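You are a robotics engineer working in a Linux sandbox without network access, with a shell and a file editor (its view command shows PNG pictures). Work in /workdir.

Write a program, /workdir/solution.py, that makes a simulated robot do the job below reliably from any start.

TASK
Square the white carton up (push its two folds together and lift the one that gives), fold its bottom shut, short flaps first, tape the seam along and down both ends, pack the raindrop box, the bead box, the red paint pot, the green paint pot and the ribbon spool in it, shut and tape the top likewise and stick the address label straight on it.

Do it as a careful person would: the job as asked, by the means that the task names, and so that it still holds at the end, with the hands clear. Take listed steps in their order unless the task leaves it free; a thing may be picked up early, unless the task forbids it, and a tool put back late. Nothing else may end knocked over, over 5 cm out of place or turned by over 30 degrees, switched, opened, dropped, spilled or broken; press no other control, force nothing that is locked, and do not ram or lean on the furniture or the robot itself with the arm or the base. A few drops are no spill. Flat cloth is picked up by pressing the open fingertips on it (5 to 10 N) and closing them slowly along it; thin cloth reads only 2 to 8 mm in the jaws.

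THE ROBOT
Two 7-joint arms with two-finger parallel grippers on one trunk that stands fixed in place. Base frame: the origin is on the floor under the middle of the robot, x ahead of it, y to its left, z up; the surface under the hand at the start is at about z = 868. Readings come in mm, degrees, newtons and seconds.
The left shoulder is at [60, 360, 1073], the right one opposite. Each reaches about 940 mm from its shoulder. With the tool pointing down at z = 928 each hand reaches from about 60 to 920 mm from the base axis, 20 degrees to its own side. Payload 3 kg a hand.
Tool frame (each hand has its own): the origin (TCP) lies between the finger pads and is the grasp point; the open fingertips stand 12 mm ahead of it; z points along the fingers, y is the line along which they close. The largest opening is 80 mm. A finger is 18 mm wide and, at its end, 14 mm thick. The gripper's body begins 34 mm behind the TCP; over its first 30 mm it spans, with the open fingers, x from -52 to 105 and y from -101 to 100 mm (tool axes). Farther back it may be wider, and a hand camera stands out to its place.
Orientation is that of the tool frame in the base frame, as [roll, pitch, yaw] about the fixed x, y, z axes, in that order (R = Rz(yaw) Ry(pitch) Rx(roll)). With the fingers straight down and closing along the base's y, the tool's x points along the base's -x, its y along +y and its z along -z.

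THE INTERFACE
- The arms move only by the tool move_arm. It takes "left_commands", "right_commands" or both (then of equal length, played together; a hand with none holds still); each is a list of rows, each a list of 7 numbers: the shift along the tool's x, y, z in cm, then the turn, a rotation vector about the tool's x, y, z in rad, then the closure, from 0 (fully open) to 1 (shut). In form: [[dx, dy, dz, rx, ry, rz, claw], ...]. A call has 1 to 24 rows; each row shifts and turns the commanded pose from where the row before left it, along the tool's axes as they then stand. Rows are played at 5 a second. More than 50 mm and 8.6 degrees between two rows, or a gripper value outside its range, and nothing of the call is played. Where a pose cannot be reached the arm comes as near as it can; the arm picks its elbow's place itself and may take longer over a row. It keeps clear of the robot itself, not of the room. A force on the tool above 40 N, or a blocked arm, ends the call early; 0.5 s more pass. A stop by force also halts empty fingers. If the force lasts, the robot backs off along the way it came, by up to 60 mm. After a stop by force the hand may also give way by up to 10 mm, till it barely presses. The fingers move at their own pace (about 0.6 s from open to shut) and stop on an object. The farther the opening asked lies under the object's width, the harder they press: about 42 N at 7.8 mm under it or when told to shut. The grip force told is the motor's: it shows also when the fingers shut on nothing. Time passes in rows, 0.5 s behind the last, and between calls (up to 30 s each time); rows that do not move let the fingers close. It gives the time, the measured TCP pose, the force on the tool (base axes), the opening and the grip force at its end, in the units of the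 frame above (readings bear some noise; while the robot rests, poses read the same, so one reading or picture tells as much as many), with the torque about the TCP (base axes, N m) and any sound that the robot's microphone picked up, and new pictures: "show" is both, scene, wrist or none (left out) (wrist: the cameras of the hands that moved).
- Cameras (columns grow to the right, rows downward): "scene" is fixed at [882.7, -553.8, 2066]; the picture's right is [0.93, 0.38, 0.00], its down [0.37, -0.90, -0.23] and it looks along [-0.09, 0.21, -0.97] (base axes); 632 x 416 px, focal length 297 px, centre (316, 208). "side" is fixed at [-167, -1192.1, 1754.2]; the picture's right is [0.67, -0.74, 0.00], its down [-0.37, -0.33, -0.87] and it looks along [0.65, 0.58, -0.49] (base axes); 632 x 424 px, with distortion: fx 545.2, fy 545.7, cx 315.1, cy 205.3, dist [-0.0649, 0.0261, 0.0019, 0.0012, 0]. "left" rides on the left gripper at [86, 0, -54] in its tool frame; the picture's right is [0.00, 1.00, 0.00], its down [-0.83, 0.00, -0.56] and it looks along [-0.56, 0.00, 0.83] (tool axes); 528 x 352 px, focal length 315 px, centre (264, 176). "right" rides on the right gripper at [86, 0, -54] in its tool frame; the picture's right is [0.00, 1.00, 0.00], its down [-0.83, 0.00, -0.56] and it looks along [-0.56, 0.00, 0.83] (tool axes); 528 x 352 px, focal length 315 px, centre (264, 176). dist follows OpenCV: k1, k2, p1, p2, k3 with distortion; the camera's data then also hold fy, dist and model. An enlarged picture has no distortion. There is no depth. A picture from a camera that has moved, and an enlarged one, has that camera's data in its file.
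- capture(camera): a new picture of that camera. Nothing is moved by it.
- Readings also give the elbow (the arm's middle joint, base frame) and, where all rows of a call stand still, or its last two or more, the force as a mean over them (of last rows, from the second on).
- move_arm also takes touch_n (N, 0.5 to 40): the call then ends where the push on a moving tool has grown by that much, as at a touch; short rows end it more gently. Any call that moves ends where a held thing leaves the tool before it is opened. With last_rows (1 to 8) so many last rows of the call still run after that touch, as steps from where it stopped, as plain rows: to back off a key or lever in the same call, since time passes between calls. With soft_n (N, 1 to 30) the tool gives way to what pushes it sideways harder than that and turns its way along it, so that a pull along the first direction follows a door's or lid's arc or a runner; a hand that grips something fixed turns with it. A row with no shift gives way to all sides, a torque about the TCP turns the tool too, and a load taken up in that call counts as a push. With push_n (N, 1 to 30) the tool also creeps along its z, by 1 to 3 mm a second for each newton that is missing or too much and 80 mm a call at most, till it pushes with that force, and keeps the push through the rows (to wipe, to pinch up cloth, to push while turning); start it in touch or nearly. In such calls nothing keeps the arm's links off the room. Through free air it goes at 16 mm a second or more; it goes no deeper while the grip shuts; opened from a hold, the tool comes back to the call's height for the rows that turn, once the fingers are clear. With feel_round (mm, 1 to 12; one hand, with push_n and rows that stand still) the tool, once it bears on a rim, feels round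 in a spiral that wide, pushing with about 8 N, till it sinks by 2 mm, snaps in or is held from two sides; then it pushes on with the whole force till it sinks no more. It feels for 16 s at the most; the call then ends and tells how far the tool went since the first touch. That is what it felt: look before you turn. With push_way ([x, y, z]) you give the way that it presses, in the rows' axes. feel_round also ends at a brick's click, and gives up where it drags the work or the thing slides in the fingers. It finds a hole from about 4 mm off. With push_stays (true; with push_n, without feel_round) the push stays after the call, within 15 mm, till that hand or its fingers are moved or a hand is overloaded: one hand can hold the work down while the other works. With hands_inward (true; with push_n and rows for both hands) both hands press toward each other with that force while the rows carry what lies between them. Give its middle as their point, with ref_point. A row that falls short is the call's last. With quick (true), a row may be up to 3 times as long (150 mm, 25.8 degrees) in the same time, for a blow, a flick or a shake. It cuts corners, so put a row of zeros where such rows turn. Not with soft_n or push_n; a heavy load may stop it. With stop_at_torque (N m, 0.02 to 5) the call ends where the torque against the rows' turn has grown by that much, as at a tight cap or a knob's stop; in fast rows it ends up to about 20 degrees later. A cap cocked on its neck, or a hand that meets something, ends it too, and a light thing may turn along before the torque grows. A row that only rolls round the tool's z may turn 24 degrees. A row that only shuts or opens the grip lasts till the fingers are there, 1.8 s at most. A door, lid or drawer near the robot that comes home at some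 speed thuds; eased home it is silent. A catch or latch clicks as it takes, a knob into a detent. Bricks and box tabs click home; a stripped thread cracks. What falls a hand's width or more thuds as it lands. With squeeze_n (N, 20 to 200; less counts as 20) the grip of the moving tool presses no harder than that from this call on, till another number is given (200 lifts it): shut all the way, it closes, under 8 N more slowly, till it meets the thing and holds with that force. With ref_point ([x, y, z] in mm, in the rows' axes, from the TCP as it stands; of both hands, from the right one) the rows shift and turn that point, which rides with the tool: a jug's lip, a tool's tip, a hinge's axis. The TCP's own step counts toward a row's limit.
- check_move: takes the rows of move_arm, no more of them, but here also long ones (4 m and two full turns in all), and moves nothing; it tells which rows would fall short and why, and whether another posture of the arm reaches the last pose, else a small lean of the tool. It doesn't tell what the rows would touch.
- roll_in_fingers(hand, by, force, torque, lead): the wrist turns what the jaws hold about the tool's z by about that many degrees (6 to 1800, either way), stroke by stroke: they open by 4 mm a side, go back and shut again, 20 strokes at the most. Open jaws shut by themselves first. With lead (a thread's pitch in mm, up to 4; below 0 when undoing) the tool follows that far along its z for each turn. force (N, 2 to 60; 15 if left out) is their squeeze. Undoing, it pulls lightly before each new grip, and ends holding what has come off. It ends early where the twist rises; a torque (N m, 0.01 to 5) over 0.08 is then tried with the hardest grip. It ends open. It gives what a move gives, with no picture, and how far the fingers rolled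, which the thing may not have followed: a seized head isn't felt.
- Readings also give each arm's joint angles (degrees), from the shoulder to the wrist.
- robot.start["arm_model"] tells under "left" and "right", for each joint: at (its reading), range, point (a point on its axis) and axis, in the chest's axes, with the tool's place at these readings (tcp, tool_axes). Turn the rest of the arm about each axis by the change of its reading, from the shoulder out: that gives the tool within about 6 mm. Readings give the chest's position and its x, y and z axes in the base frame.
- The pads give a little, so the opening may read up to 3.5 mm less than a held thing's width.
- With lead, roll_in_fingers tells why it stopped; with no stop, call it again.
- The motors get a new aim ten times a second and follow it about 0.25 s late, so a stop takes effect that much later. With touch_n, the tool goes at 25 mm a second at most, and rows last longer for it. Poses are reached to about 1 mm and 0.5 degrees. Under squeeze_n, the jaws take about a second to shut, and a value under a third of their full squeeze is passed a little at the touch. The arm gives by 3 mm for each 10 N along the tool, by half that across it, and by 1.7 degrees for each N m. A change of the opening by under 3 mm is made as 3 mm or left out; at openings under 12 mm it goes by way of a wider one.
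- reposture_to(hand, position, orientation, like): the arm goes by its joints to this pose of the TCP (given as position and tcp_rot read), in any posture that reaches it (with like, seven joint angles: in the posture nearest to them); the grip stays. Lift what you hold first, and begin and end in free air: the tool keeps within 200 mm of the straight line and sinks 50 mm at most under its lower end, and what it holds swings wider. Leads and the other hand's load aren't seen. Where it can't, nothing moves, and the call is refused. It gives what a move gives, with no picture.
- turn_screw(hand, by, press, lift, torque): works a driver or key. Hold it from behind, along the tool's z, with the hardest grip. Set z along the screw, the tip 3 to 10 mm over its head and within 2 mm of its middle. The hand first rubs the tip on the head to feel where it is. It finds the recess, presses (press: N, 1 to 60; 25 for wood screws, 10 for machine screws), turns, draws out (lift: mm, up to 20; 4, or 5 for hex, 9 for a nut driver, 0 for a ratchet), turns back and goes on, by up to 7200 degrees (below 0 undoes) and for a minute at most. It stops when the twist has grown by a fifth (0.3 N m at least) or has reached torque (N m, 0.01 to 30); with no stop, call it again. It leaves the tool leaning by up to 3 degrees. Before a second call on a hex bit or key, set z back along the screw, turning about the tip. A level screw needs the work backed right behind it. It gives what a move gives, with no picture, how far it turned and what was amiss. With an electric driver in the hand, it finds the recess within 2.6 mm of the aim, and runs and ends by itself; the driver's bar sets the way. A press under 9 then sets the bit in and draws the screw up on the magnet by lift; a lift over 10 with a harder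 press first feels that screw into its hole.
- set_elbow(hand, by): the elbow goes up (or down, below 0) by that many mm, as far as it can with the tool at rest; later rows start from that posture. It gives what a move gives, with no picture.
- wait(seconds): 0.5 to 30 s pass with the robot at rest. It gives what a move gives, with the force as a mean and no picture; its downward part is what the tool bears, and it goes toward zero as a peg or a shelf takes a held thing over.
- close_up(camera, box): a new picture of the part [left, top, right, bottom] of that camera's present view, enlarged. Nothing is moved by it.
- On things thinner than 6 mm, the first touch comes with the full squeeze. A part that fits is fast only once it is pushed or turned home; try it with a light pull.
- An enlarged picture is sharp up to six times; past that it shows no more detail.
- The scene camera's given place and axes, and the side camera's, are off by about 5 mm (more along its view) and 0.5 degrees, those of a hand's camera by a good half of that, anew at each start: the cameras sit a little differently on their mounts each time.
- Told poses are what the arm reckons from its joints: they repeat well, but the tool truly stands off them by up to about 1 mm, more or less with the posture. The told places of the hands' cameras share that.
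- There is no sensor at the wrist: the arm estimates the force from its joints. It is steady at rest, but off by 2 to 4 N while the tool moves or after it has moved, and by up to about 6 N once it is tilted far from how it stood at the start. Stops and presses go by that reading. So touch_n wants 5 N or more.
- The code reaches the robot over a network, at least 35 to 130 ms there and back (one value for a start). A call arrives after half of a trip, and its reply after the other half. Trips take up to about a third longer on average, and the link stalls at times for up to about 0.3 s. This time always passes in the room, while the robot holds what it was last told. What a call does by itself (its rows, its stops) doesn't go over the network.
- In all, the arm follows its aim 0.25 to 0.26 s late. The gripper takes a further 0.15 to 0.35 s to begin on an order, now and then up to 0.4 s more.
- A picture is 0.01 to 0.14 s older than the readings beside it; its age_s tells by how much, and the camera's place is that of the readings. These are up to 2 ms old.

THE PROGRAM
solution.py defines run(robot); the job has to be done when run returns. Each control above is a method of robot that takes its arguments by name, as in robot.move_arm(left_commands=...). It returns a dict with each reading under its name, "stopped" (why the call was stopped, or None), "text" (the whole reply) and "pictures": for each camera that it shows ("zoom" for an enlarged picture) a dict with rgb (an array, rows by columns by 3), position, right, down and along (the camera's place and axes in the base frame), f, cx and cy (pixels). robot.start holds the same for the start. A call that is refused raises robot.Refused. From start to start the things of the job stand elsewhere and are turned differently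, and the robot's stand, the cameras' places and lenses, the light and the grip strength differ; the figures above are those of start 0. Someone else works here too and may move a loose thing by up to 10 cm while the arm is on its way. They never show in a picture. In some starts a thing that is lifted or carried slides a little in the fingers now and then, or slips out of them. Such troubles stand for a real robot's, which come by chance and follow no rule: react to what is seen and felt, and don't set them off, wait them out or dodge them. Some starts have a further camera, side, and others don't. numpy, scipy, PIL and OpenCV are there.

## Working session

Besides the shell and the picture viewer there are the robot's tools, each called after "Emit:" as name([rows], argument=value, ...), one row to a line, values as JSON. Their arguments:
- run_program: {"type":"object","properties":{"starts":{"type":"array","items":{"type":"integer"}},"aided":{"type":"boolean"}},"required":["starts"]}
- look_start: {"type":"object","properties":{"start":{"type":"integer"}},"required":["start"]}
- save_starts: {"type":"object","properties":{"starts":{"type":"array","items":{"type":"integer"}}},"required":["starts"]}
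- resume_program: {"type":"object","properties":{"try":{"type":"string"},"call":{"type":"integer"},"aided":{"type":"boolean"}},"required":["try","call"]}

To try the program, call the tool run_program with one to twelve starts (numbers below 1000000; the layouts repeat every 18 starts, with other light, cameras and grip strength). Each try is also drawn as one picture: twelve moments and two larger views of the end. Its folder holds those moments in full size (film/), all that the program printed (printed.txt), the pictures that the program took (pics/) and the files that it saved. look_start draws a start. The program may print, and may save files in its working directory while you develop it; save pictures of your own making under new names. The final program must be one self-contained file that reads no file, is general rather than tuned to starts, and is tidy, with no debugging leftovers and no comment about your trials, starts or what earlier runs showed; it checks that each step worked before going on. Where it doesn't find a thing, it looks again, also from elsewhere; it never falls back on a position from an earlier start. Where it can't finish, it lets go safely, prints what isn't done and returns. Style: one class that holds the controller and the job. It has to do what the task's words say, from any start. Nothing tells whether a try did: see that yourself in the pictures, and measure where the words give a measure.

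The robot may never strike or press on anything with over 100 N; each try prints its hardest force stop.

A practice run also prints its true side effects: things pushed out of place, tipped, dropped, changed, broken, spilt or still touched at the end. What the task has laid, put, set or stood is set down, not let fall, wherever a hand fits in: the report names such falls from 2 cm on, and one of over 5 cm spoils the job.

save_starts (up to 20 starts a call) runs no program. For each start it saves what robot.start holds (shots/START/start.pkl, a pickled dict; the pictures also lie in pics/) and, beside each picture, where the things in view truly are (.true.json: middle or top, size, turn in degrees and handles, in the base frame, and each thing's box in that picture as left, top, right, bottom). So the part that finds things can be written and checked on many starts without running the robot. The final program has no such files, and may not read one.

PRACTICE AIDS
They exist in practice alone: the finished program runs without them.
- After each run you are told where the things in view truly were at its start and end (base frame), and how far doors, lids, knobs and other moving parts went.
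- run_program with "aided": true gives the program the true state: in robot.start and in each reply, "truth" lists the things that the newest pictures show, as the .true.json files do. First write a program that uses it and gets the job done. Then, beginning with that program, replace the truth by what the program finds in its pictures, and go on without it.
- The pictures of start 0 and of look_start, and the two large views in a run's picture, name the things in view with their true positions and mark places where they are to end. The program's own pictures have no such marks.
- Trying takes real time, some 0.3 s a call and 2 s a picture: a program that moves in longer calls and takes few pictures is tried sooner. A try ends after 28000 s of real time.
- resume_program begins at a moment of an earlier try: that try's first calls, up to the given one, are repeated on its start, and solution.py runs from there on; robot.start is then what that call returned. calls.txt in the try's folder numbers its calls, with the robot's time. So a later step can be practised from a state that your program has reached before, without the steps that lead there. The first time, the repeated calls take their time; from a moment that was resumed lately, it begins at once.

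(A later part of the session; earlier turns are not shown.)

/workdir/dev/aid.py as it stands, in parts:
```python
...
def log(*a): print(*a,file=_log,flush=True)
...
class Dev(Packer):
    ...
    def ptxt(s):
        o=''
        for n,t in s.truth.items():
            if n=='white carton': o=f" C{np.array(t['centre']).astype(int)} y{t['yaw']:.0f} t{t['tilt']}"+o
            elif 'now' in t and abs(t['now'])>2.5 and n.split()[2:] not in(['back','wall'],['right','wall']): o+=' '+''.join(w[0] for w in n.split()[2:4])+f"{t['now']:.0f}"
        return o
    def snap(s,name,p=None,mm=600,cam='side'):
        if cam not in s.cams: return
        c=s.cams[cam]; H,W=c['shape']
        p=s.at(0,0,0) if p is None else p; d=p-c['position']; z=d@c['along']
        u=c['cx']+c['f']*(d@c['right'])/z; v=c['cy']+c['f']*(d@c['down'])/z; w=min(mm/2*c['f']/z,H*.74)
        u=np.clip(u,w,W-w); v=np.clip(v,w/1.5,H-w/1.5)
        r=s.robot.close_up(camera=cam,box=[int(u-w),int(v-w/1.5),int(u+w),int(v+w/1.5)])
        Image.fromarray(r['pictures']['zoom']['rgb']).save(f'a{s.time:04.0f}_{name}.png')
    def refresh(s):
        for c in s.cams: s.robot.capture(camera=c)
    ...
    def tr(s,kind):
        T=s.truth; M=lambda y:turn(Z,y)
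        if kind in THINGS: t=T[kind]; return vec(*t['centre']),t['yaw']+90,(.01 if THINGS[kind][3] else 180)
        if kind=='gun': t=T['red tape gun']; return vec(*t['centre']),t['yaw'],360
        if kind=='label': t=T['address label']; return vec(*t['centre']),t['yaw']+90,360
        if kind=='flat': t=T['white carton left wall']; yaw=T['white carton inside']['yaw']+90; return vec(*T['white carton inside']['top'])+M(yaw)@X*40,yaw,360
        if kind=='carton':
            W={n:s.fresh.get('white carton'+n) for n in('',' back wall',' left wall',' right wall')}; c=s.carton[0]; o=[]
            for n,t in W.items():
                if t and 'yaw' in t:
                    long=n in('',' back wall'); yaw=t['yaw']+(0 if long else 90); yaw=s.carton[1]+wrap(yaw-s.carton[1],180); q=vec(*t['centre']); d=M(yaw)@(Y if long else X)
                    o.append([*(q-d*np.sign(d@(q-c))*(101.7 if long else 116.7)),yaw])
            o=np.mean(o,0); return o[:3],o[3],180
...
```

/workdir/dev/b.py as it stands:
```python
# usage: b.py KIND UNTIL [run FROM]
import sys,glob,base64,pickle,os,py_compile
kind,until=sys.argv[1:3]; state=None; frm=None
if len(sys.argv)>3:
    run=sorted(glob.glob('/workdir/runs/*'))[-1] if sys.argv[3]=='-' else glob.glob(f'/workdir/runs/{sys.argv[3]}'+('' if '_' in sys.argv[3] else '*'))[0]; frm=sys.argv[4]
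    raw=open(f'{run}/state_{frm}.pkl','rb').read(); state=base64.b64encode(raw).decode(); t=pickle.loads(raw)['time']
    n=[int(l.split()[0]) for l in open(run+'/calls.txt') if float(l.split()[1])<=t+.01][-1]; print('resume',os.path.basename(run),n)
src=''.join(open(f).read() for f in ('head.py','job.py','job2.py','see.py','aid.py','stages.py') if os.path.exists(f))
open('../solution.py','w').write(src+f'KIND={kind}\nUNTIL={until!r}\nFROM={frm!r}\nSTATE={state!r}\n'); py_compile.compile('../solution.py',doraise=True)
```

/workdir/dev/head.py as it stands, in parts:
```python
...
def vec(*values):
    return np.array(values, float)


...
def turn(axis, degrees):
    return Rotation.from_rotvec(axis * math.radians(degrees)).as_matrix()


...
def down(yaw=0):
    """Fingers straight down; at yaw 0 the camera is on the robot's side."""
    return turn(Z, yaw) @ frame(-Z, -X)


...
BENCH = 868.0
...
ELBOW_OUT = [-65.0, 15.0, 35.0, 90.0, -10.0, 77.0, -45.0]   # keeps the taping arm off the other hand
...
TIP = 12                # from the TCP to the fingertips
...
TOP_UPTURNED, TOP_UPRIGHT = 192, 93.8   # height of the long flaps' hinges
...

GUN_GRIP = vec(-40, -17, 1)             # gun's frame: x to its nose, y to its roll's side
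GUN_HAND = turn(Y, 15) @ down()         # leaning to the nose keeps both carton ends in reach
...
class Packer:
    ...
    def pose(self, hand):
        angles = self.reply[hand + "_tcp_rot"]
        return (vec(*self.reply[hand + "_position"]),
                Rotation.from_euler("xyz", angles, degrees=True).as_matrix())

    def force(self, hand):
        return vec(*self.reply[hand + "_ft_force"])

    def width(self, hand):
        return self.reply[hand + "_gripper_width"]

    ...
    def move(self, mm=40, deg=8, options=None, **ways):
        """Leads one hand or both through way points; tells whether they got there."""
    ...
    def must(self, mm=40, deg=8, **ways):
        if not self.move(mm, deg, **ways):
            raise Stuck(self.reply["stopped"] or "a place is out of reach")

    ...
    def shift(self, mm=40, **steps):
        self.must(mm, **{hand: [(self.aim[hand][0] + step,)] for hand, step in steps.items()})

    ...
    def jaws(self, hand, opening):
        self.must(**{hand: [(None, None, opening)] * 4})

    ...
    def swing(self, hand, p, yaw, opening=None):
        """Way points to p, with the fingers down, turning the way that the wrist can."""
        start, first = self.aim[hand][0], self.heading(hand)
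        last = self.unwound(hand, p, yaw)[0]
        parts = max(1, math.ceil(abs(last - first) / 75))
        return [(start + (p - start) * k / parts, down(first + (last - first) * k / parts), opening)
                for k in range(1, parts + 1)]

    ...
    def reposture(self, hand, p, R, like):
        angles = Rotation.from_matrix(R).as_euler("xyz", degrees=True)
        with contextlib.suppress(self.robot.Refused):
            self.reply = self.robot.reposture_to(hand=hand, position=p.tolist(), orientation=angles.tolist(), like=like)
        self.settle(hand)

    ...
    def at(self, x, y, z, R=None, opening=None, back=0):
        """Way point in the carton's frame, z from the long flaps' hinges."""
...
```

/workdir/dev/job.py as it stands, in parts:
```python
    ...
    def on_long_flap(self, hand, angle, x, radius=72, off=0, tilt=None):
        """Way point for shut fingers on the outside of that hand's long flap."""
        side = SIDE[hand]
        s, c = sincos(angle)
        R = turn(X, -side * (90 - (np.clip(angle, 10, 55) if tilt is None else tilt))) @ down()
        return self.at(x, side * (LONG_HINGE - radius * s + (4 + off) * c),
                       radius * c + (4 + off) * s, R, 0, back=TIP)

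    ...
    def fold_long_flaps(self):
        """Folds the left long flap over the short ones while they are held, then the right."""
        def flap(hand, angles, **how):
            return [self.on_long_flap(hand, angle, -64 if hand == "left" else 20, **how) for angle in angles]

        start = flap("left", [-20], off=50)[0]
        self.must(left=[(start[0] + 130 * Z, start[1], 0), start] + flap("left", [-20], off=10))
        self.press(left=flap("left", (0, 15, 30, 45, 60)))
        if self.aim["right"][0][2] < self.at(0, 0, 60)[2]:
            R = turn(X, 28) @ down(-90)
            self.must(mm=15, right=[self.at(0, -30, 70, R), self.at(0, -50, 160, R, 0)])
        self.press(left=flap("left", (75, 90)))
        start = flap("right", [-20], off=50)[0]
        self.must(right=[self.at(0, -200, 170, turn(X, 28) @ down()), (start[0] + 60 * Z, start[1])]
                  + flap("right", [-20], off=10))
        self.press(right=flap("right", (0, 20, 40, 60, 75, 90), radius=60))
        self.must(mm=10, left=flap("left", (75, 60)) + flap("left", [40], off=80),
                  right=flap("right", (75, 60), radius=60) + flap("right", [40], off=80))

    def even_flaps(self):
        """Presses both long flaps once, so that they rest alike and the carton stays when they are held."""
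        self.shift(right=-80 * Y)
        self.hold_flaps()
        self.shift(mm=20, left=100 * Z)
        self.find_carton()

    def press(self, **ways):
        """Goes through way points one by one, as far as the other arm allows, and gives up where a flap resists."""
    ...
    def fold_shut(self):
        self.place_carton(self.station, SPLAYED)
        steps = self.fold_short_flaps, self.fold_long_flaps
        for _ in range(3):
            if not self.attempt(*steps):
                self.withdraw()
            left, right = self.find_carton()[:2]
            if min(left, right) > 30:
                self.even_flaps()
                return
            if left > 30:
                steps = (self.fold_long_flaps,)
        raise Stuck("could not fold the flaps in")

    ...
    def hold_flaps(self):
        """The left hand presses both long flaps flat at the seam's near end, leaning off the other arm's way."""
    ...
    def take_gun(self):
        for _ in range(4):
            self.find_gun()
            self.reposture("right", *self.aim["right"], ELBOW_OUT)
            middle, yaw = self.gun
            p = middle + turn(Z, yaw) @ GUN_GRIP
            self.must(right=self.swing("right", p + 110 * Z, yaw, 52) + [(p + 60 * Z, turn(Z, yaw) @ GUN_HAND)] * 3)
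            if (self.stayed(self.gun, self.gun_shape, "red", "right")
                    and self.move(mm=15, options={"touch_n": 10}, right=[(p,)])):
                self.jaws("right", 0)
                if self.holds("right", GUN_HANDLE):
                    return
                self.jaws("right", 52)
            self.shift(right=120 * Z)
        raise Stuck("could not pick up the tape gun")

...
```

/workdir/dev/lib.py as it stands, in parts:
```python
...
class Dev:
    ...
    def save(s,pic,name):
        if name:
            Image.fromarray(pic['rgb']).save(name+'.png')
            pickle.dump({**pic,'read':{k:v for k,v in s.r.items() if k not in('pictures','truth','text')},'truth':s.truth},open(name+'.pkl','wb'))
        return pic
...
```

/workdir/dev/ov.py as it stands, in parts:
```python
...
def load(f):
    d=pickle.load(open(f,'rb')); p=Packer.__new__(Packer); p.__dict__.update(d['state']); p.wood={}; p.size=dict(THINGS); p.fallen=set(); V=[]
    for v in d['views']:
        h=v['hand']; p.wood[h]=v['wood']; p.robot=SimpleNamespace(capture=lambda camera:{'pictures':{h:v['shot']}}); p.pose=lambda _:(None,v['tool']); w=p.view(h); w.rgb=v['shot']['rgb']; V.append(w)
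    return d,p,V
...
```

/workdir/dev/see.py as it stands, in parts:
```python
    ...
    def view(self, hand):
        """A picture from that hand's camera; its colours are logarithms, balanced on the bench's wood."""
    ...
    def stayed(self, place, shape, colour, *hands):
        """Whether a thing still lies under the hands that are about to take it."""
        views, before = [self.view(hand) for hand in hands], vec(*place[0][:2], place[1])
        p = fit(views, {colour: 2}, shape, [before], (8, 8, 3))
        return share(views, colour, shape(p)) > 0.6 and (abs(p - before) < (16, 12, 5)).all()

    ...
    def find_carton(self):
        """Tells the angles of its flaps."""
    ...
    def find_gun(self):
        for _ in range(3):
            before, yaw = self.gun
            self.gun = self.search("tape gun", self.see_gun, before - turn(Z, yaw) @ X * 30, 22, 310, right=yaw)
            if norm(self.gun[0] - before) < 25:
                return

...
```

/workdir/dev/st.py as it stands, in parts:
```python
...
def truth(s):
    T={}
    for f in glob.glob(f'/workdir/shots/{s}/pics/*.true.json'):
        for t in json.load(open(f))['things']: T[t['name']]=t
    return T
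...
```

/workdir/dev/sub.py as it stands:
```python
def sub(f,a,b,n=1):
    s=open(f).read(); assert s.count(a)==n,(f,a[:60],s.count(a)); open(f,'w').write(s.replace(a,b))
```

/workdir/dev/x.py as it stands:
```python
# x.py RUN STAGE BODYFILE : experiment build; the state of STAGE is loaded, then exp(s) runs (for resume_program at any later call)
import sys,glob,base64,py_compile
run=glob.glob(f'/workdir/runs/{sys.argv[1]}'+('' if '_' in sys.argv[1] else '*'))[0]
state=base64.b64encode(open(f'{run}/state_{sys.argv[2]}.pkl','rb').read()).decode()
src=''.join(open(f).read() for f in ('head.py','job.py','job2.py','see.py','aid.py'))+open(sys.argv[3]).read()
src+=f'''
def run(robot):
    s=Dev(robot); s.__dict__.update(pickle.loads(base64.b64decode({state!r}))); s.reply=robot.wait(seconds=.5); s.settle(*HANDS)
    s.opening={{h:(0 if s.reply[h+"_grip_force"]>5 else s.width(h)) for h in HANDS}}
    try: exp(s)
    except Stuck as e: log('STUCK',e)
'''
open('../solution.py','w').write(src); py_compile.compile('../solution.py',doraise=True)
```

View /workdir/runs/085_start1011/a1163_stuck.png

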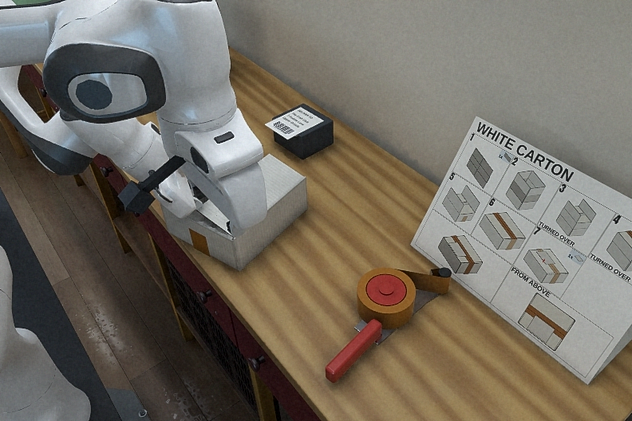

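```bash
cd /workdir/dev; cat > e21.py <<'EOF'
def exp(s):
    s.carton=vec(547.6,-226.8,BENCH),12.0; s.top=TOP_UPRIGHT
    R = turn(Z, -28) @ turn(Y, -30) @ down()
    s.aim['left']=s.pose('left')[0],s.at(0,0,0,R)[1]
    s.refresh()
    log('##',s.pose('left')[0]-s.at(-80,0,82,R,back=TIP)[0])
    for z,o in ((74,80),(67,80),(60,80),(53,62),(47,62),(40,62),(33,51),(27,51),(20,51),(14,49),(8,49),(4,49)):
        ok=s.move(mm=8,left=[s.at(-80,0,z,R,o,back=TIP)])
        log('##',z,o,s.force('left'),s.width('left'),s.ptxt())
        if z in(60,40,20): s.snap('z%d'%z,s.at(-80,0,30),260)
        if not ok: break
EOF
python3 x.py 085_start1011 shut2 e21.py
```

```text
(no output)
```

Emit:
resume_program(try="085_start1011", call=733, aided=true)

```text
start 1011: the program ran to its end; ended at 1172 s after 18 calls; force stops 0; side effects: order carton front top is still touched; picture: runs/093_start1011/film.png
truly, at the start (base frame, mm): white carton middle [610.0, -245.0, 870.0], turned -93.0 degrees; raindrop box middle [646.0, -61.0, 884.0], turned -24.0 degrees; white carton inside top [571.0, -243.0, 971.0], turned -93.0 degrees; bead box middle [727.0, 41.0, 885.0], turned -145.0 degrees; red paint pot middle [523.0, -15.0, 890.0], turned -58.0 degrees; green paint pot middle [520.0, 229.0, 890.0], turned -169.0 degrees; ribbon spool middle [517.0, 145.0, 881.0], turned -143.0 degrees; address label middle [816.0, -88.0, 943.0], turned -86.0 degrees; white carton back wall middle [600.0, -445.0, 881.0], turned to 178.0 degrees (shut 90.0, open 0.0); white carton left wall middle [611.0, -230.0, 877.0], turned to 2.0 degrees (shut 90.0, open 0.0); white carton back bottom flap middle [504.0, -440.0, 881.0], turned to 0.0 degrees (shut 90.0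, open 0.0); white carton left bottom flap middle [519.0, -225.0, 877.0], turned to 0.0 degrees (shut 90.0, open 0.0); white carton right wall middle [599.0, -460.0, 873.0], turned to 2.0 degrees (shut 90.0, open 0.0); white carton front bottom flap middle [514.0, -240.0, 870.0], turned to 0.0 degrees (shut 90.0, open 0.0); white carton right bottom flap middle [507.0, -455.0, 873.0], turned to -0.0 degrees (shut 90.0, open 0.0); white carton back top flap middle [696.0, -449.0, 881.0], turned to 0.0 degrees (shut 90.0, open 0.0)
truly, at the end (base frame, mm): white carton middle [513.0, -150.0, 915.0], turned 19.0 degrees; raindrop box middle [570.0, -299.0, 897.0], turned -160.0 degrees; white carton inside top [547.0, -248.0, 879.0], turned 19.0 degrees; bead box middle [525.0, -176.0, 893.0], turned 110.0 degrees; red paint pot middle [571.0, -225.0, 901.0], turned 62.0 degrees; green paint pot middle [521.0, -242.0, 900.0], turned -95.0 degrees; address label middle [816.0, -88.0, 943.0], turned -86.0 degrees; white carton left top flap middle [484.0, -266.0, 961.0], turned to 88.9 degrees (shut 90.0, open 0.0); white carton front top flap middle [528.0, -192.0, 981.0], turned to 68.2 degrees (shut 90.0, open 0.0); white carton left wall middle [437.0, -285.0, 919.0], turned to 89.4 degrees (shut 90.0, open 0.0); white carton back top flap middle [569.0, -305.0, 1003.0], turned to 44.4 degrees (shut 90.0, open 0.0); white carton left bottom flap middle [486.0, -269.0, 877.0], turned to 89.8 degrees (shut 90.0, open 0.0); white carton front bottom flap middle [530.0, -200.0, 871.0], turned to 90.0 degrees (shut 90.0, open 0.0); white carton right top flap middle [610.0, -223.0, 962.0], turned to 88.5 degrees (shut 90.0, open 0.0); white carton back wall middle [582.0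, -342.0, 923.0], turned to 90.6 degrees (shut 90.0, open 0.0); white carton right wall middle [658.0, -207.0, 919.0], turned to 89.4 degrees (shut 90.0, open 0.0)
truly, parts that move: white carton back wall turns from 90 (shut) to 0 (open) degrees: 178 at the start, 75.4 to 178 on the way, 90.6 at the end; white carton left wall turns from 90 (shut) to 0 (open) degrees: 2 at the start, 2 to 104.6 on the way, 89.4 at the end; white carton back bottom flap turns from 90 (shut) to 0 (open) degrees: 0 at the start, -23.9 to 90.2 on the way, 90 at the end; white carton left bottom flap turns from 90 (shut) to 0 (open) degrees: 0 at the start, 0 to 106.5 on the way, 89.8 at the end; white carton right wall turns from 90 (shut) to 0 (open) degrees: 2 at the start, 2 to 104.6 on the way, 89.4 at the end; white carton front bottom flap turns from 90 (shut) to 0 (open) degrees: 0 at the start, -22.7 to 90.3 on the way, 90 at the end; white carton right bottom flap turns from 90 (shut) to 0 (open) degrees: -0 at the start, -0.7 to 106.4 on the way, 89.8 at the end; white carton back top flap turns from 90 (shut) to 0 (open) degrees: 0 at the start, -17 to 90.2 on the way, 44.4 at the end
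```

```bash
cd /workdir/dev; ./R
```

```text
093_start1011
## [-2.5  1.5 -4.8]
## 74 80 [0.  1.8 5.3] 79.6  C[ 524 -133  915] y13 t90 lw89 bb90 lb90 fb90 rb90 bt45 lt88 ft52 rt88
## 67 80 [0.  2.1 3.9] 79.4  C[ 522 -137  915] y14 t90 lw89 bb90 lb90 fb90 rb90 bt50 lt88 ft52 rt88
## 60 80 [0.1 3.6 4.3] 79.4  C[ 520 -141  915] y16 t90 lw89 bb90 lb90 fb90 rb90 bt55 lt88 ft52 rt88
## 53 62 [ 1.7 -0.4  1.6] 61.6  C[ 518 -144  915] y17 t90 lw89 bb90 lb90 fb90 rb90 bt57 lt88 ft52 rt88
## 47 62 [1.1 2.5 2.4] 61.6  C[ 517 -147  915] y18 t90 lw89 bb90 lb90 fb90 rb90 bt60 lt88 ft52 rt89
## 40 62 [0.4 2.2 4.2] 61.4  C[ 515 -150  915] y19 t90 lw89 bb90 lb90 fb90 rb90 bt65 lt88 ft52 rt89
## 33 51 [1.1 0.5 1.2] 51.5  C[ 514 -152  915] y19 t90 lw89 bb90 lb90 fb90 rb90 bt44 lt88 ft58 rt88
## 27 51 [ 2.4 -1.   5.9] 51.5  C[ 514 -152  915] y19 t90 lw89 bb90 lb90 fb90 rb90 bt44 lt89 ft61 rt88
## 20 51 [ 5.1 -0.9 14.3] 51.7  C[ 514 -152  915] y19 t90 lw89 bb90 lb90 fb90 rb90 bt44 lt89 ft63 rt88
## 14 49 [ 3.8 -2.3 22.2] 51.7  C[ 513 -152  915] y19 t89 lw89 bb90 lb90 fb90 rb90 bt44 lt89 ft64 rt88
## 8 49 [ 4.7 -3.7 29.6] 51.7  C[ 513 -151  915] y19 t89 lw89 bb90 lb90 fb90 rb90 bt44 lt89 ft66 rt88
## 4 49 [ 3.7 -3.2 31.7] 51.7  C[ 513 -150  915] y19 t88 lw89 bb90 lb90 fb90 rb90 bt44 lt89 ft68 rt88
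/workdir/runs/093_start1011 (1264, 842)
```

View /workdir/pics/s.png

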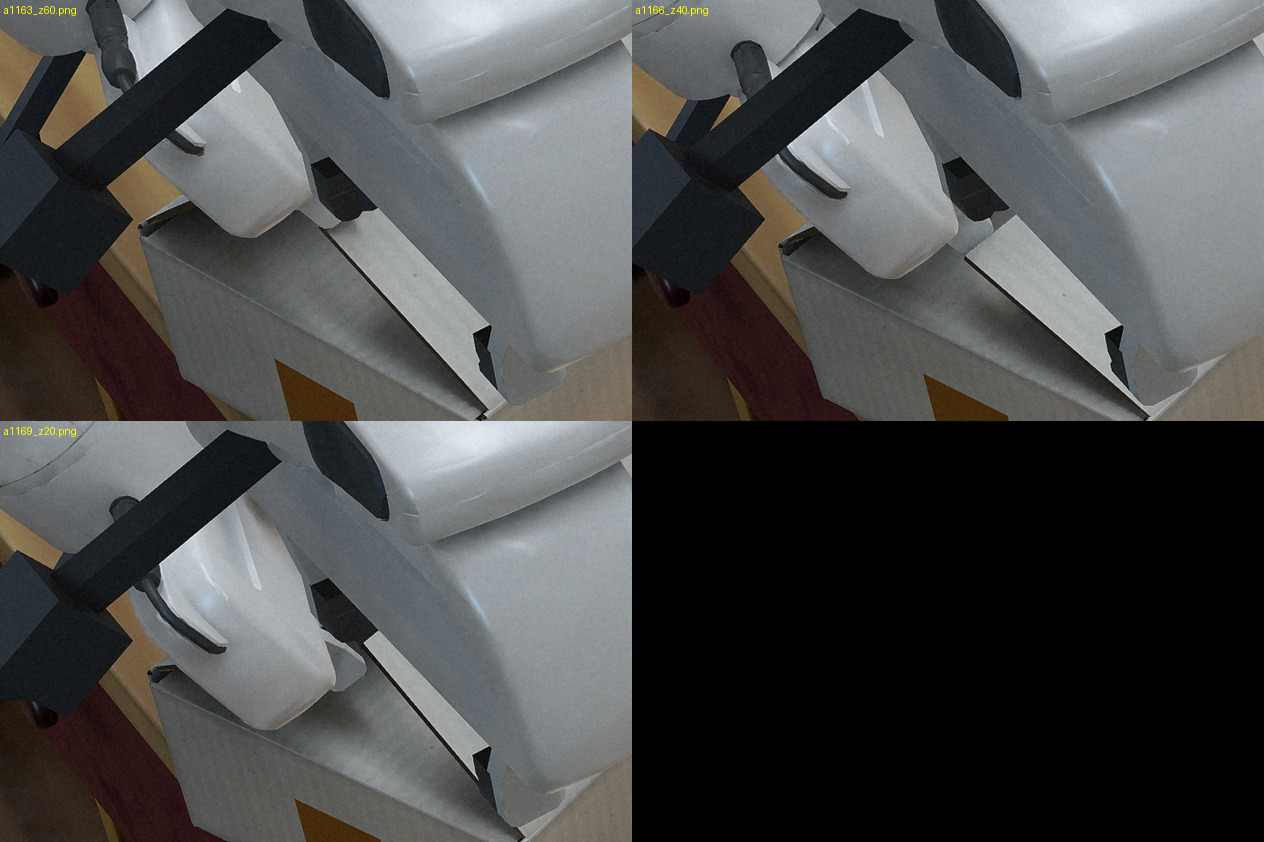

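```bash
cd /workdir/dev; cat > e22.py <<'EOF'
def exp(s):
    s.carton=vec(548,-230,BENCH),12.0; s.top=TOP_UPRIGHT
    s.refresh()
    def flap(hand, angles, **how):
        return [s.on_long_flap(hand, angle, -64 if hand == "left" else 20, **how) for angle in angles]
    def rel():
        s.must(mm=10, left=flap("left", (75, 60)) + flap("left", [40], off=20),
                  right=flap("right", (75, 60), radius=60) + flap("right", [40], off=20))
        log('## released',s.ptxt())
    def again(t):
        s.press(left=flap("left",(45,60,75,90))); s.press(right=flap("right", (45, 60, 75, 90), radius=60))
        s.reply=s.robot.wait(seconds=t); log('## held',t,s.force('left'),s.force('right'),s.ptxt())
    s.reply=s.robot.wait(seconds=10); log('## held',s.force('left'),s.force('right'),s.ptxt())
    rel()
    again(1); rel()
    again(20); rel()
EOF
python3 x.py 085_start1011 shut2 e22.py
```

```text
(no output)
```

Emit:
resume_program(try="085_start1011", call=721, aided=true)

```text
start 1011: the program ran to its end; ended at 1193 s after 25 calls; force stops 0; side effects: none; picture: runs/094_start1011/film.png
truly, at the start (base frame, mm): white carton middle [610.0, -245.0, 870.0], turned -93.0 degrees; raindrop box middle [646.0, -61.0, 884.0], turned -24.0 degrees; white carton inside top [571.0, -243.0, 971.0], turned -93.0 degrees; bead box middle [727.0, 41.0, 885.0], turned -145.0 degrees; red paint pot middle [523.0, -15.0, 890.0], turned -58.0 degrees; green paint pot middle [520.0, 229.0, 890.0], turned -169.0 degrees; ribbon spool middle [517.0, 145.0, 881.0], turned -143.0 degrees; address label middle [816.0, -88.0, 943.0], turned -86.0 degrees; white carton back wall middle [600.0, -445.0, 881.0], turned to 178.0 degrees (shut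 90.0, open 0.0); white carton left wall middle [611.0, -230.0, 877.0], turned to 2.0 degrees (shut 90.0, open 0.0); white carton back bottom flap middle [504.0, -440.0, 881.0], turned to 0.0 degrees (shut 90.0, open 0.0); white carton left bottom flap middle [519.0, -225.0, 877.0], turned to 0.0 degrees (shut 90.0, open 0.0); white carton right wall middle [599.0, -460.0, 873.0], turned to 2.0 degrees (shut 90.0, open 0.0); white carton front bottom flap middle [514.0, -240.0, 870.0], turned to 0.0 degrees (shut 90.0, open 0.0); white carton right bottom flap middle [507.0, -455.0, 873.0], turned to -0.0 degrees (shut 90.0, open 0.0); white carton back top flap middle [696.0, -449.0, 881.0], turned to 0.0 degrees (shut 90.0, open 0.0)
truly, at the end (base frame, mm): white carton middle [525.0, -137.0, 915.0], turned 14.0 degrees; raindrop box middle [566.0, -291.0, 891.0], turned -166.0 degrees; white carton inside top [549.0, -236.0, 876.0], turned 14.0 degrees; bead box middle [534.0, -163.0, 893.0], turned 104.0 degrees; red paint pot middle [575.0, -217.0, 898.0], turned 56.0 degrees; green paint pot middle [524.0, -229.0, 898.0], turned -101.0 degrees; address label middle [816.0, -88.0, 943.0], turned -86.0 degrees; white carton back top flap middle [565.0, -296.0, 992.0], turned to 52.5 degrees (shut 90.0, open 0.0); white carton front top flap middle [534.0, -177.0, 992.0], turned to 52.5 degrees (shut 90.0, open 0.0); white carton left top flap middle [485.0, -251.0, 959.0], turned to 88.3 degrees (shut 90.0, open 0.0); white carton right top flap middle [614.0, -221.0, 959.0], turned to 88.3 degrees (shut 90.0, open 0.0); white carton back wall middle [575.0, -335.0, 915.0], turned to 90.6 degrees (shut 90.0, open 0.0); white carton left wall middle [436.0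, -264.0, 915.0], turned to 89.4 degrees (shut 90.0, open 0.0); white carton right wall middle [663.0, -209.0, 915.0], turned to 89.4 degrees (shut 90.0, open 0.0); white carton front bottom flap middle [537.0, -187.0, 870.0], turned to 90.0 degrees (shut 90.0, open 0.0); white carton left bottom flap middle [485.0, -251.0, 873.0], turned to 89.8 degrees (shut 90.0, open 0.0)
truly, parts that move: white carton back wall turns from 90 (shut) to 0 (open) degrees: 178 at the start, 75.4 to 178 on the way, 90.6 at the end; white carton left wall turns from 90 (shut) to 0 (open) degrees: 2 at the start, 2 to 104.6 on the way, 89.4 at the end; white carton back bottom flap turns from 90 (shut) to 0 (open) degrees: 0 at the start, -23.9 to 90.2 on the way, 90 at the end; white carton left bottom flap turns from 90 (shut) to 0 (open) degrees: 0 at the start, 0 to 106.5 on the way, 89.8 at the end; white carton right wall turns from 90 (shut) to 0 (open) degrees: 2 at the start, 2 to 104.6 on the way, 89.4 at the end; white carton front bottom flap turns from 90 (shut) to 0 (open) degrees: 0 at the start, -22.7 to 90.3 on the way, 90 at the end; white carton right bottom flap turns from 90 (shut) to 0 (open) degrees: -0 at the start, -0.7 to 106.4 on the way, 89.8 at the end; white carton back top flap turns from 90 (shut) to 0 (open) degrees: 0 at the start, -17 to 90.2 on the way, 52.5 at the end
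```

```bash
cd /workdir/runs; d=$(ls -d * | tail -1); grep '##\|STUCK' $d/log.txt | cut -c1-200
```

```text
## held [ 1.2  4.1 11.4] [ 1.6 -7.   6.9]  C[ 526 -132  915] y12 t90 lw89 bb90 lb90 fb90 rb90 bt90 lt90 ft90 rt90
## released  C[ 526 -132  915] y12 t90 lw89 bb90 lb90 fb90 rb90 bt52 lt88 ft52 rt88
## held 1 [-0.2  4.9 16.4] [ 1.2 -8.9 15.2]  C[ 526 -136  915] y13 t90 lw89 bb90 lb90 fb90 rb90 bt90 lt90 ft90 rt90
## released  C[ 526 -135  915] y13 t90 lw89 bb90 lb90 fb90 rb90 bt52 lt88 ft52 rt88
## held 20 [-1.4  5.9 18. ] [ 2.3 -6.1 13.8]  C[ 525 -138  915] y14 t90 lw89 bb90 lb90 fb90 rb90 bt90 lt90 ft90 rt90
## released  C[ 525 -137  915] y14 t90 lw89 bb90 lb90 fb90 rb90 bt52 lt88 ft52 rt88
```

```bash
cd /workdir/dev
./G 085_start1009 tape | head -32; python3 - <<'EOF'
import pickle,glob
from PIL import Image
for f in sorted(glob.glob('/workdir/runs/085_start1009/v*stayed.pkl'))[1:2]:
    d=pickle.load(open(f,'rb')); im=Image.fromarray(d['views'][0]['shot']['rgb']); im.resize((1056,704),Image.LANCZOS).save('/workdir/pics/s.png'); print(f)
EOF
```

```text
== tape t=461.1
464 search.look R[544 -638 1123] F[0 0 -1] w80 | C[546 -109 1014] y-165 t90 lb89 bb52 fb53 rb89 lw89
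SEE gun 1 [-0.4 -0.5 0.5] (array([605.6, -624.5]), 13.5)
468 tape.hold_flaps L[642 82 1208] F[0 0 -1] w80 q[7 18 22 75 -6 87 29] e[225 306 1350] 
471 tape.hold_flaps L[490 -224 1151] F[2 0 1] w80 q[31 20 31 88 -39 56 63] e[190 230 1343] 
474 tape.hold_flaps L[489 -225 1077] F[1 -1 8] w50 q[32 23 28 95 -43 48 69] e[202 222 1333] | C[544 -110 1014] y-165 t90 lb90 bb90 fb90 rb90 lw89
481 hold_flaps.feel L[489 -225 1076] F[2 0 20] w50 | C[544 -111 1014] y-165 t90 lb90 bb90 fb90 rb90 lw89
482 search.look R[543 -639 1124] F[1 -1 0] w80 
SEE gun 1 [-0.4 -0.3 0.4] (array([605.6, -624.3]), 13.4)
484 take_gun.reposture R[543 -640 1125] F[0 -1 -2] w80 q[-34 1 4 107 -2 73 -41] e[140 -406 1386] 
486 tape.take_gun R[570 -651 958] F[0 -1 -1] w52 
STAYED red [3.3 -0.2 -0.4] 0.92
490 tape.take_gun R[570 -651 898] F[1 0 0] w52 
492 take_gun.jaws R[570 -651 897] F[-1 1 0] w22 
497 attempt.roll_tape R[439 -496 1033] F[-1 -2 -2] w22 q[-37 22 0 108 31 124 -13] e[217 -477 1334] 
502 attempt.roll_tape R[679 -176 1265] F[-2 1 -6] w22 q[-16 29 16 83 88 111 53] e[283 -399 1308] 
504 attempt.roll_tape R[733 -161 1180] F[-2 1 -6] w22 q[-12 42 16 75 87 105 67] e[329 -397 1254] 
505 roll_tape.roll_on_end R[737 -160 1180] F[-2 1 -4] w22 
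515 roll_on_end.feel R[720 -165 1180] F[2 1 -5] w23 
517 roll_tape.roll_on_end R[706 -168 1238] F[2 2 -6] w24 | C[544 -111 1015] y-165 t90 lb90 bb90 fb90 rb90 lw89
NOTE setback the tape does not stick
519 tape R[697 -171 1241] F[-2 2 -6] w22 | C[544 -111 1014] y-165 t90 lb90 bb90 fb90 rb90 lw89
520 tape R[679 -176 1266] F[-2 -1 -4] w22 
522 tape R[627 -334 1267] F[-1 2 -4] w22 
525 tape R[514 -462 1190] F[-2 0 -4] w22 
527 tape R[440 -495 1034] F[-1 -1 0] w22 
529 tape R[455 -515 1023] F[-2 -1 -3] w22 
530 tape R[472 -534 1012] F[-1 0 -3] w22 
532 tape R[489 -554 997] F[0 -1 -7] w22 
533 tape R[505 -573 981] F[-1 -1 -4] w22 
534 tape R[522 -593 963] F[-1 -1 -4] w22 
535 tape R[538 -612 942] F[0 0 -2] w22 
/workdir/runs/085_start1009/v027_stayed.pkl
```

View /workdir/pics/s.png

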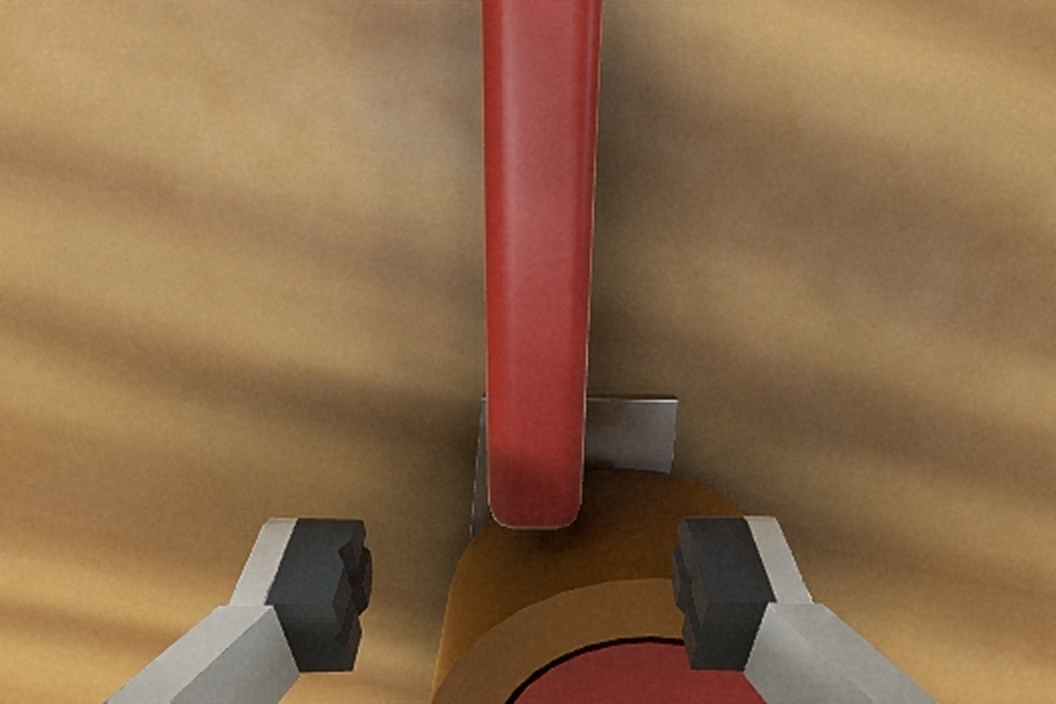

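```bash
cd /workdir/dev; python3 - <<'EOF'
from sub import sub
sub('job.py','''        self.press(right=flap("right", (0, 20, 40, 60, 75, 90), radius=60))
''','''        self.press(right=flap("right", (0, 20, 40, 60, 75, 90), radius=60))
        self.robot.wait(seconds=12)     # creases take time to set; then both flaps spring back alike
''')
sub('job.py','''    def even_flaps(self):
        """Presses both long flaps once, so that they rest alike and the carton stays when they are held."""
        self.shift(right=-80 * Y)
        self.hold_flaps()
        self.shift(mm=20, left=100 * Z)
        self.find_carton()

''','')
sub('job.py','''                self.even_flaps()
''','')
sub('head.py','GUN_GRIP = vec(-40, -17, 1) ','GUN_GRIP = vec(-27, -17, 1) ')
sub('job.py','''            p = middle + turn(Z, yaw) @ GUN_GRIP
            self.must(right=self.swing("right", p + 110 * Z, yaw, 52) + [(p + 60 * Z, turn(Z, yaw) @ GUN_HAND)] * 3)
            if (self.stayed(self.gun, self.gun_shape, "red", "right")
                    and self.move(mm=15, options={"touch_n": 10}, right=[(p,)])):
                self.jaws("right", 0)
''','''            nose = turn(Z, yaw) @ X
            p = middle + turn(Z, yaw) @ GUN_GRIP - 13 * nose
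            self.must(right=self.swing("right", p + 110 * Z, yaw, 52) + [(p + 60 * Z, turn(Z, yaw) @ GUN_HAND)] * 3)
            if (self.stayed(self.gun, self.gun_shape, "red", "right")
                    and self.move(mm=15, options={"touch_n": 10}, right=[(p,)])):
                self.jaws("right", 29)
                self.shift(mm=3, right=18 * nose)
                self.jaws("right", 0)
                self.gun = middle + 5 * nose, yaw
''')
EOF
cat > e23.py <<'EOF'
def exp(s):
    s.refresh()
    s.find_gun(); s.hold_flaps()
    s.find_gun(); s.reposture("right", *s.aim["right"], ELBOW_OUT)
    middle,yaw=s.gun; nose=turn(Z,yaw)@X; M=turn(Z,yaw)
    p = middle + M @ GUN_GRIP - 13 * nose
    s.must(right=s.swing("right", p + 110 * Z, yaw, 52) + [(p + 60 * Z, M @ GUN_HAND)] * 3)
    s.view('right')
    s.move(mm=15, options={"touch_n": 10}, right=[(p,)])
    s.jaws("right", 29)
    def show(tag):
        t=s.truth['red tape gun']; G=turn(Z,t['yaw'])
        log('##',tag,'tcp in gun',G.T@(s.pose('right')[0]-t['centre']),'gun',M.T@(t['centre']-middle),t['yaw']-yaw,M.T@s.force('right'),s.width('right'))
    show('down')
    for k in range(12):
        s.shift(right=2*nose); show(k)
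    s.jaws('right',0); show('shut')
    v=s.view('right'); Image.fromarray(v.rgb).save('a_hand.png')
    s.snap('grip',s.pose('right')[0],200); s.snap('grip2',s.pose('right')[0],200,'scene')
EOF
python3 x.py 085_start1009 tape e23.py; python3 - <<'EOF'
import pickle
t=pickle.load(open('/workdir/runs/085_start1009/state_tape.pkl','rb'))['time']
print([l for l in open('/workdir/runs/085_start1009/calls.txt') if float(l.split()[1])<=t+.01][-1])
EOF
```

```text
276 461.1 s move_arm
```

Emit:
resume_program(try="085_start1009", call=276, aided=true)

```text
start 1009: the program ran to its end; ended at 505 s after 39 calls; force stops 0; side effects: order carton back bottom is still touched; order carton front bottom is still touched; order gun is still touched; picture: runs/095_start1009/film.png
truly, at the start (base frame, mm): white carton middle [610.0, -237.0, 870.0], turned -89.0 degrees; raindrop box middle [635.0, 225.0, 884.0], turned -89.0 degrees; white carton inside top [571.0, -238.0, 971.0], turned -89.0 degrees; bead box middle [565.0, 88.0, 885.0], turned 86.0 degrees; red paint pot middle [813.0, -142.0, 890.0], turned -177.0 degrees; green paint pot middle [663.0, 37.0, 890.0], turned 67.0 degrees; ribbon spool middle [628.0, -52.0, 881.0], turned -79.0 degrees; address label middle [765.0, 21.0, 943.0], turned -98.0 degrees; label feeder middle [787.0, 18.0, 905.0], turned -98.0 degrees; white carton left bottom flap middle [518.0, -224.0, 877.0], turned to 0.0 degrees (shut 90.0, open 0.0); white carton back bottom flap middle [518.0, -439.0, 881.0], turned to 0.0 degrees (shut 90.0, open 0.0); white carton front bottom flap middle [514.0, -239.0, 870.0], turned to 0.0 degrees (shut 90.0, open 0.0); white carton right bottom flap middle [523.0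, -454.0, 873.0], turned to -0.0 degrees (shut 90.0, open 0.0); white carton left wall middle [610.0, -222.0, 877.0], turned to 2.0 degrees (shut 90.0, open 0.0); white carton back wall middle [615.0, -437.0, 881.0], turned to 178.0 degrees (shut 90.0, open 0.0); open cardboard box middle [717.0, 528.0, 988.0], turned -87.0 degrees
truly, at the end (base frame, mm): white carton middle [544.0, -111.0, 1014.0], turned -165.0 degrees; raindrop box middle [635.0, 225.0, 884.0], turned -89.0 degrees; white carton inside top [570.0, -209.0, 1054.0], turned -165.0 degrees; bead box middle [565.0, 88.0, 885.0], turned 86.0 degrees; red paint pot middle [468.0, 149.0, 890.0], turned -137.0 degrees; green paint pot middle [663.0, 37.0, 890.0], turned 67.0 degrees; ribbon spool middle [462.0, 60.0, 881.0], turned -100.0 degrees; address label middle [765.0, 21.0, 943.0], turned -98.0 degrees; white carton right bottom flap middle [505.0, -227.0, 1056.0], turned to 90.0 degrees (shut 90.0, open 0.0); red tape gun middle [622.0, -621.0, 897.0], turned 12.0 degrees; white carton right wall middle [456.0, -240.0, 1014.0], turned to 89.4 degrees (shut 90.0, open 0.0); white carton front bottom flap middle [557.0, -160.0, 1060.0], turned to 90.2 degrees (shut 90.0, open 0.0); white carton back bottom flap middle [581.0, -259.0, 1060.0], turned to 90.2 degrees (shut 90.0, open 0.0); white carton back wall middle [594.0, -308.0, 1014.0], turned to 90.6 degrees (shut 90.0, open 0.0); white carton left bottom flap middle [633.0, -192.0, 1056.0], turned to 90.0 degrees (shut 90.0, open 0.0); white carton right top flap middle [456.0, -240.0, 922.0], turned to -0.0 degrees (shut 90.0, open 0.0)
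truly, parts that move: white carton left bottom flap turns from 90 (shut) to 0 (open) degrees: 0 at the start, -0.1 to 107.2 on the way, 90 at the end; white carton back bottom flap turns from 90 (shut) to 0 (open) degrees: 0 at the start, -22 to 90.2 on the way, 90.2 at the end; white carton front bottom flap turns from 90 (shut) to 0 (open) degrees: 0 at the start, -23.3 to 90.2 on the way, 90.2 at the end; white carton right bottom flap turns from 90 (shut) to 0 (open) degrees: -0 at the start, -0.1 to 106.7 on the way, 90 at the end; white carton left wall turns from 90 (shut) to 0 (open) degrees: 2 at the start, 2 to 104.1 on the way, 88.7 at the end; white carton back wall turns from 90 (shut) to 0 (open) degrees: 178 at the start, 75.9 to 178 on the way, 90.6 at the end; white carton left top flap turns from 90 (shut) to 0 (open) degrees: 0 at the start, 0 to 0 on the way, 0 at the end; white carton front top flap turns from 90 (shut) to 0 (open) degrees: 0 at the start, -0.6 to 1.3 on the way, 0.8 at the end
```

```bash
cd /workdir/dev; ./R
```

```text
095_start1009
## down tcp in gun [-40.7 -16.6   0.8] gun [0.5 0.1 0. ] -0.45962735356606643 [-0.7 -0.8 -0.2] 29.1
## 0 tcp in gun [-37.9 -16.8   1.4] gun [0.5 0.1 0. ] -0.45962735356606643 [ 0.4 -1.1 -0.8] 29.1
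## 1 tcp in gun [-36.  -16.6   0.6] gun [0.5 0.1 0. ] -0.45962735356606643 [-1.2 -1.4 -1.9] 29.1
## 2 tcp in gun [-33.9 -16.5   1.2] gun [0.5 0.1 0. ] -0.45962735356606643 [-0.1 -1.7 -1. ] 29.1
## 3 tcp in gun [-33.4 -17.4   1.5] gun [1.7 0.8 0. ] -0.45962735356606643 [-2.5 -0.7  1. ] 29.1
## 4 tcp in gun [-33.3 -17.5   0.8] gun [3.6 0.3 0. ] -1.4596273535660664 [-2.  -1.3  0.6] 28.9
## 5 tcp in gun [-32.8 -18.1   1.4] gun [5.8 0.8 0. ] -1.4596273535660664 [-3. -0.  0.] 28.9
## 6 tcp in gun [-33.1 -17.5   0.9] gun [7.7 0.4 0. ] -1.4596273535660664 [-1.7  0.3  1.6] 29.1
## 7 tcp in gun [-33.5 -18.    1.5] gun [9.9 0.9 0. ] -1.4596273535660664 [-0.6 -1.9  1.5] 29.1
## 8 tcp in gun [-33.5 -17.8   1. ] gun [11.9  0.4  0. ] -1.4596273535660664 [-1.7 -1.4  1.7] 28.9
## 9 tcp in gun [-32.7 -17.5   1.5] gun [12.8  0.2  0. ] -1.4596273535660664 [-2.9 -0.5 -0.1] 28.9
## 10 tcp in gun [-33.4 -18.3   1.1] gun [16.   0.5  0. ] -2.4596273535660664 [-0.8 -0.6  1.3] 29.1
## 11 tcp in gun [-32.8 -18.2   1.3] gun [17.   0.2  0. ] -2.4596273535660664 [-1.5 -0.8  0.9] 28.9
## shut tcp in gun [-32.5 -16.3   0.8] gun [16.7 -0.7  0. ] -1.4596273535660664 [ 0.3 -1.4  0.4] 22.3
/workdir/runs/095_start1009 (1264, 842)
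```

View /workdir/pics/s.png

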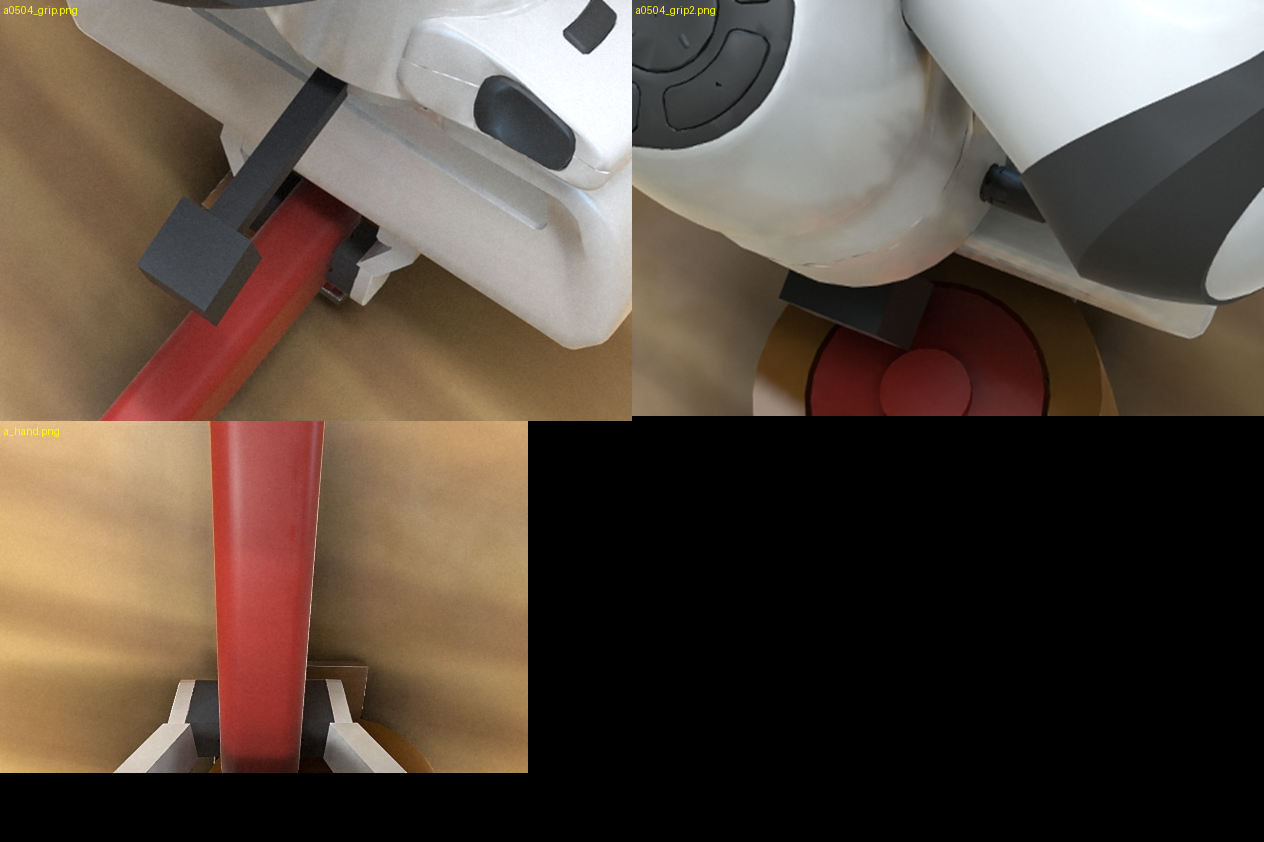

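```bash
cd /workdir/dev; python3 - <<'EOF'
from sub import sub
sub('head.py','GUN_GRIP = vec(-27, -17, 1) ','GUN_GRIP = vec(-33, -17, 1) ')
sub('job.py','GUN_GRIP - 13 * nose','GUN_GRIP - 10 * nose')
sub('job.py','''                self.shift(mm=3, right=18 * nose)
''','''                self.shift(mm=3, right=15 * nose)
''')
EOF
python3 b.py Dev tape 085_start1009 tape
```

```text
resume 085_start1009 276
```

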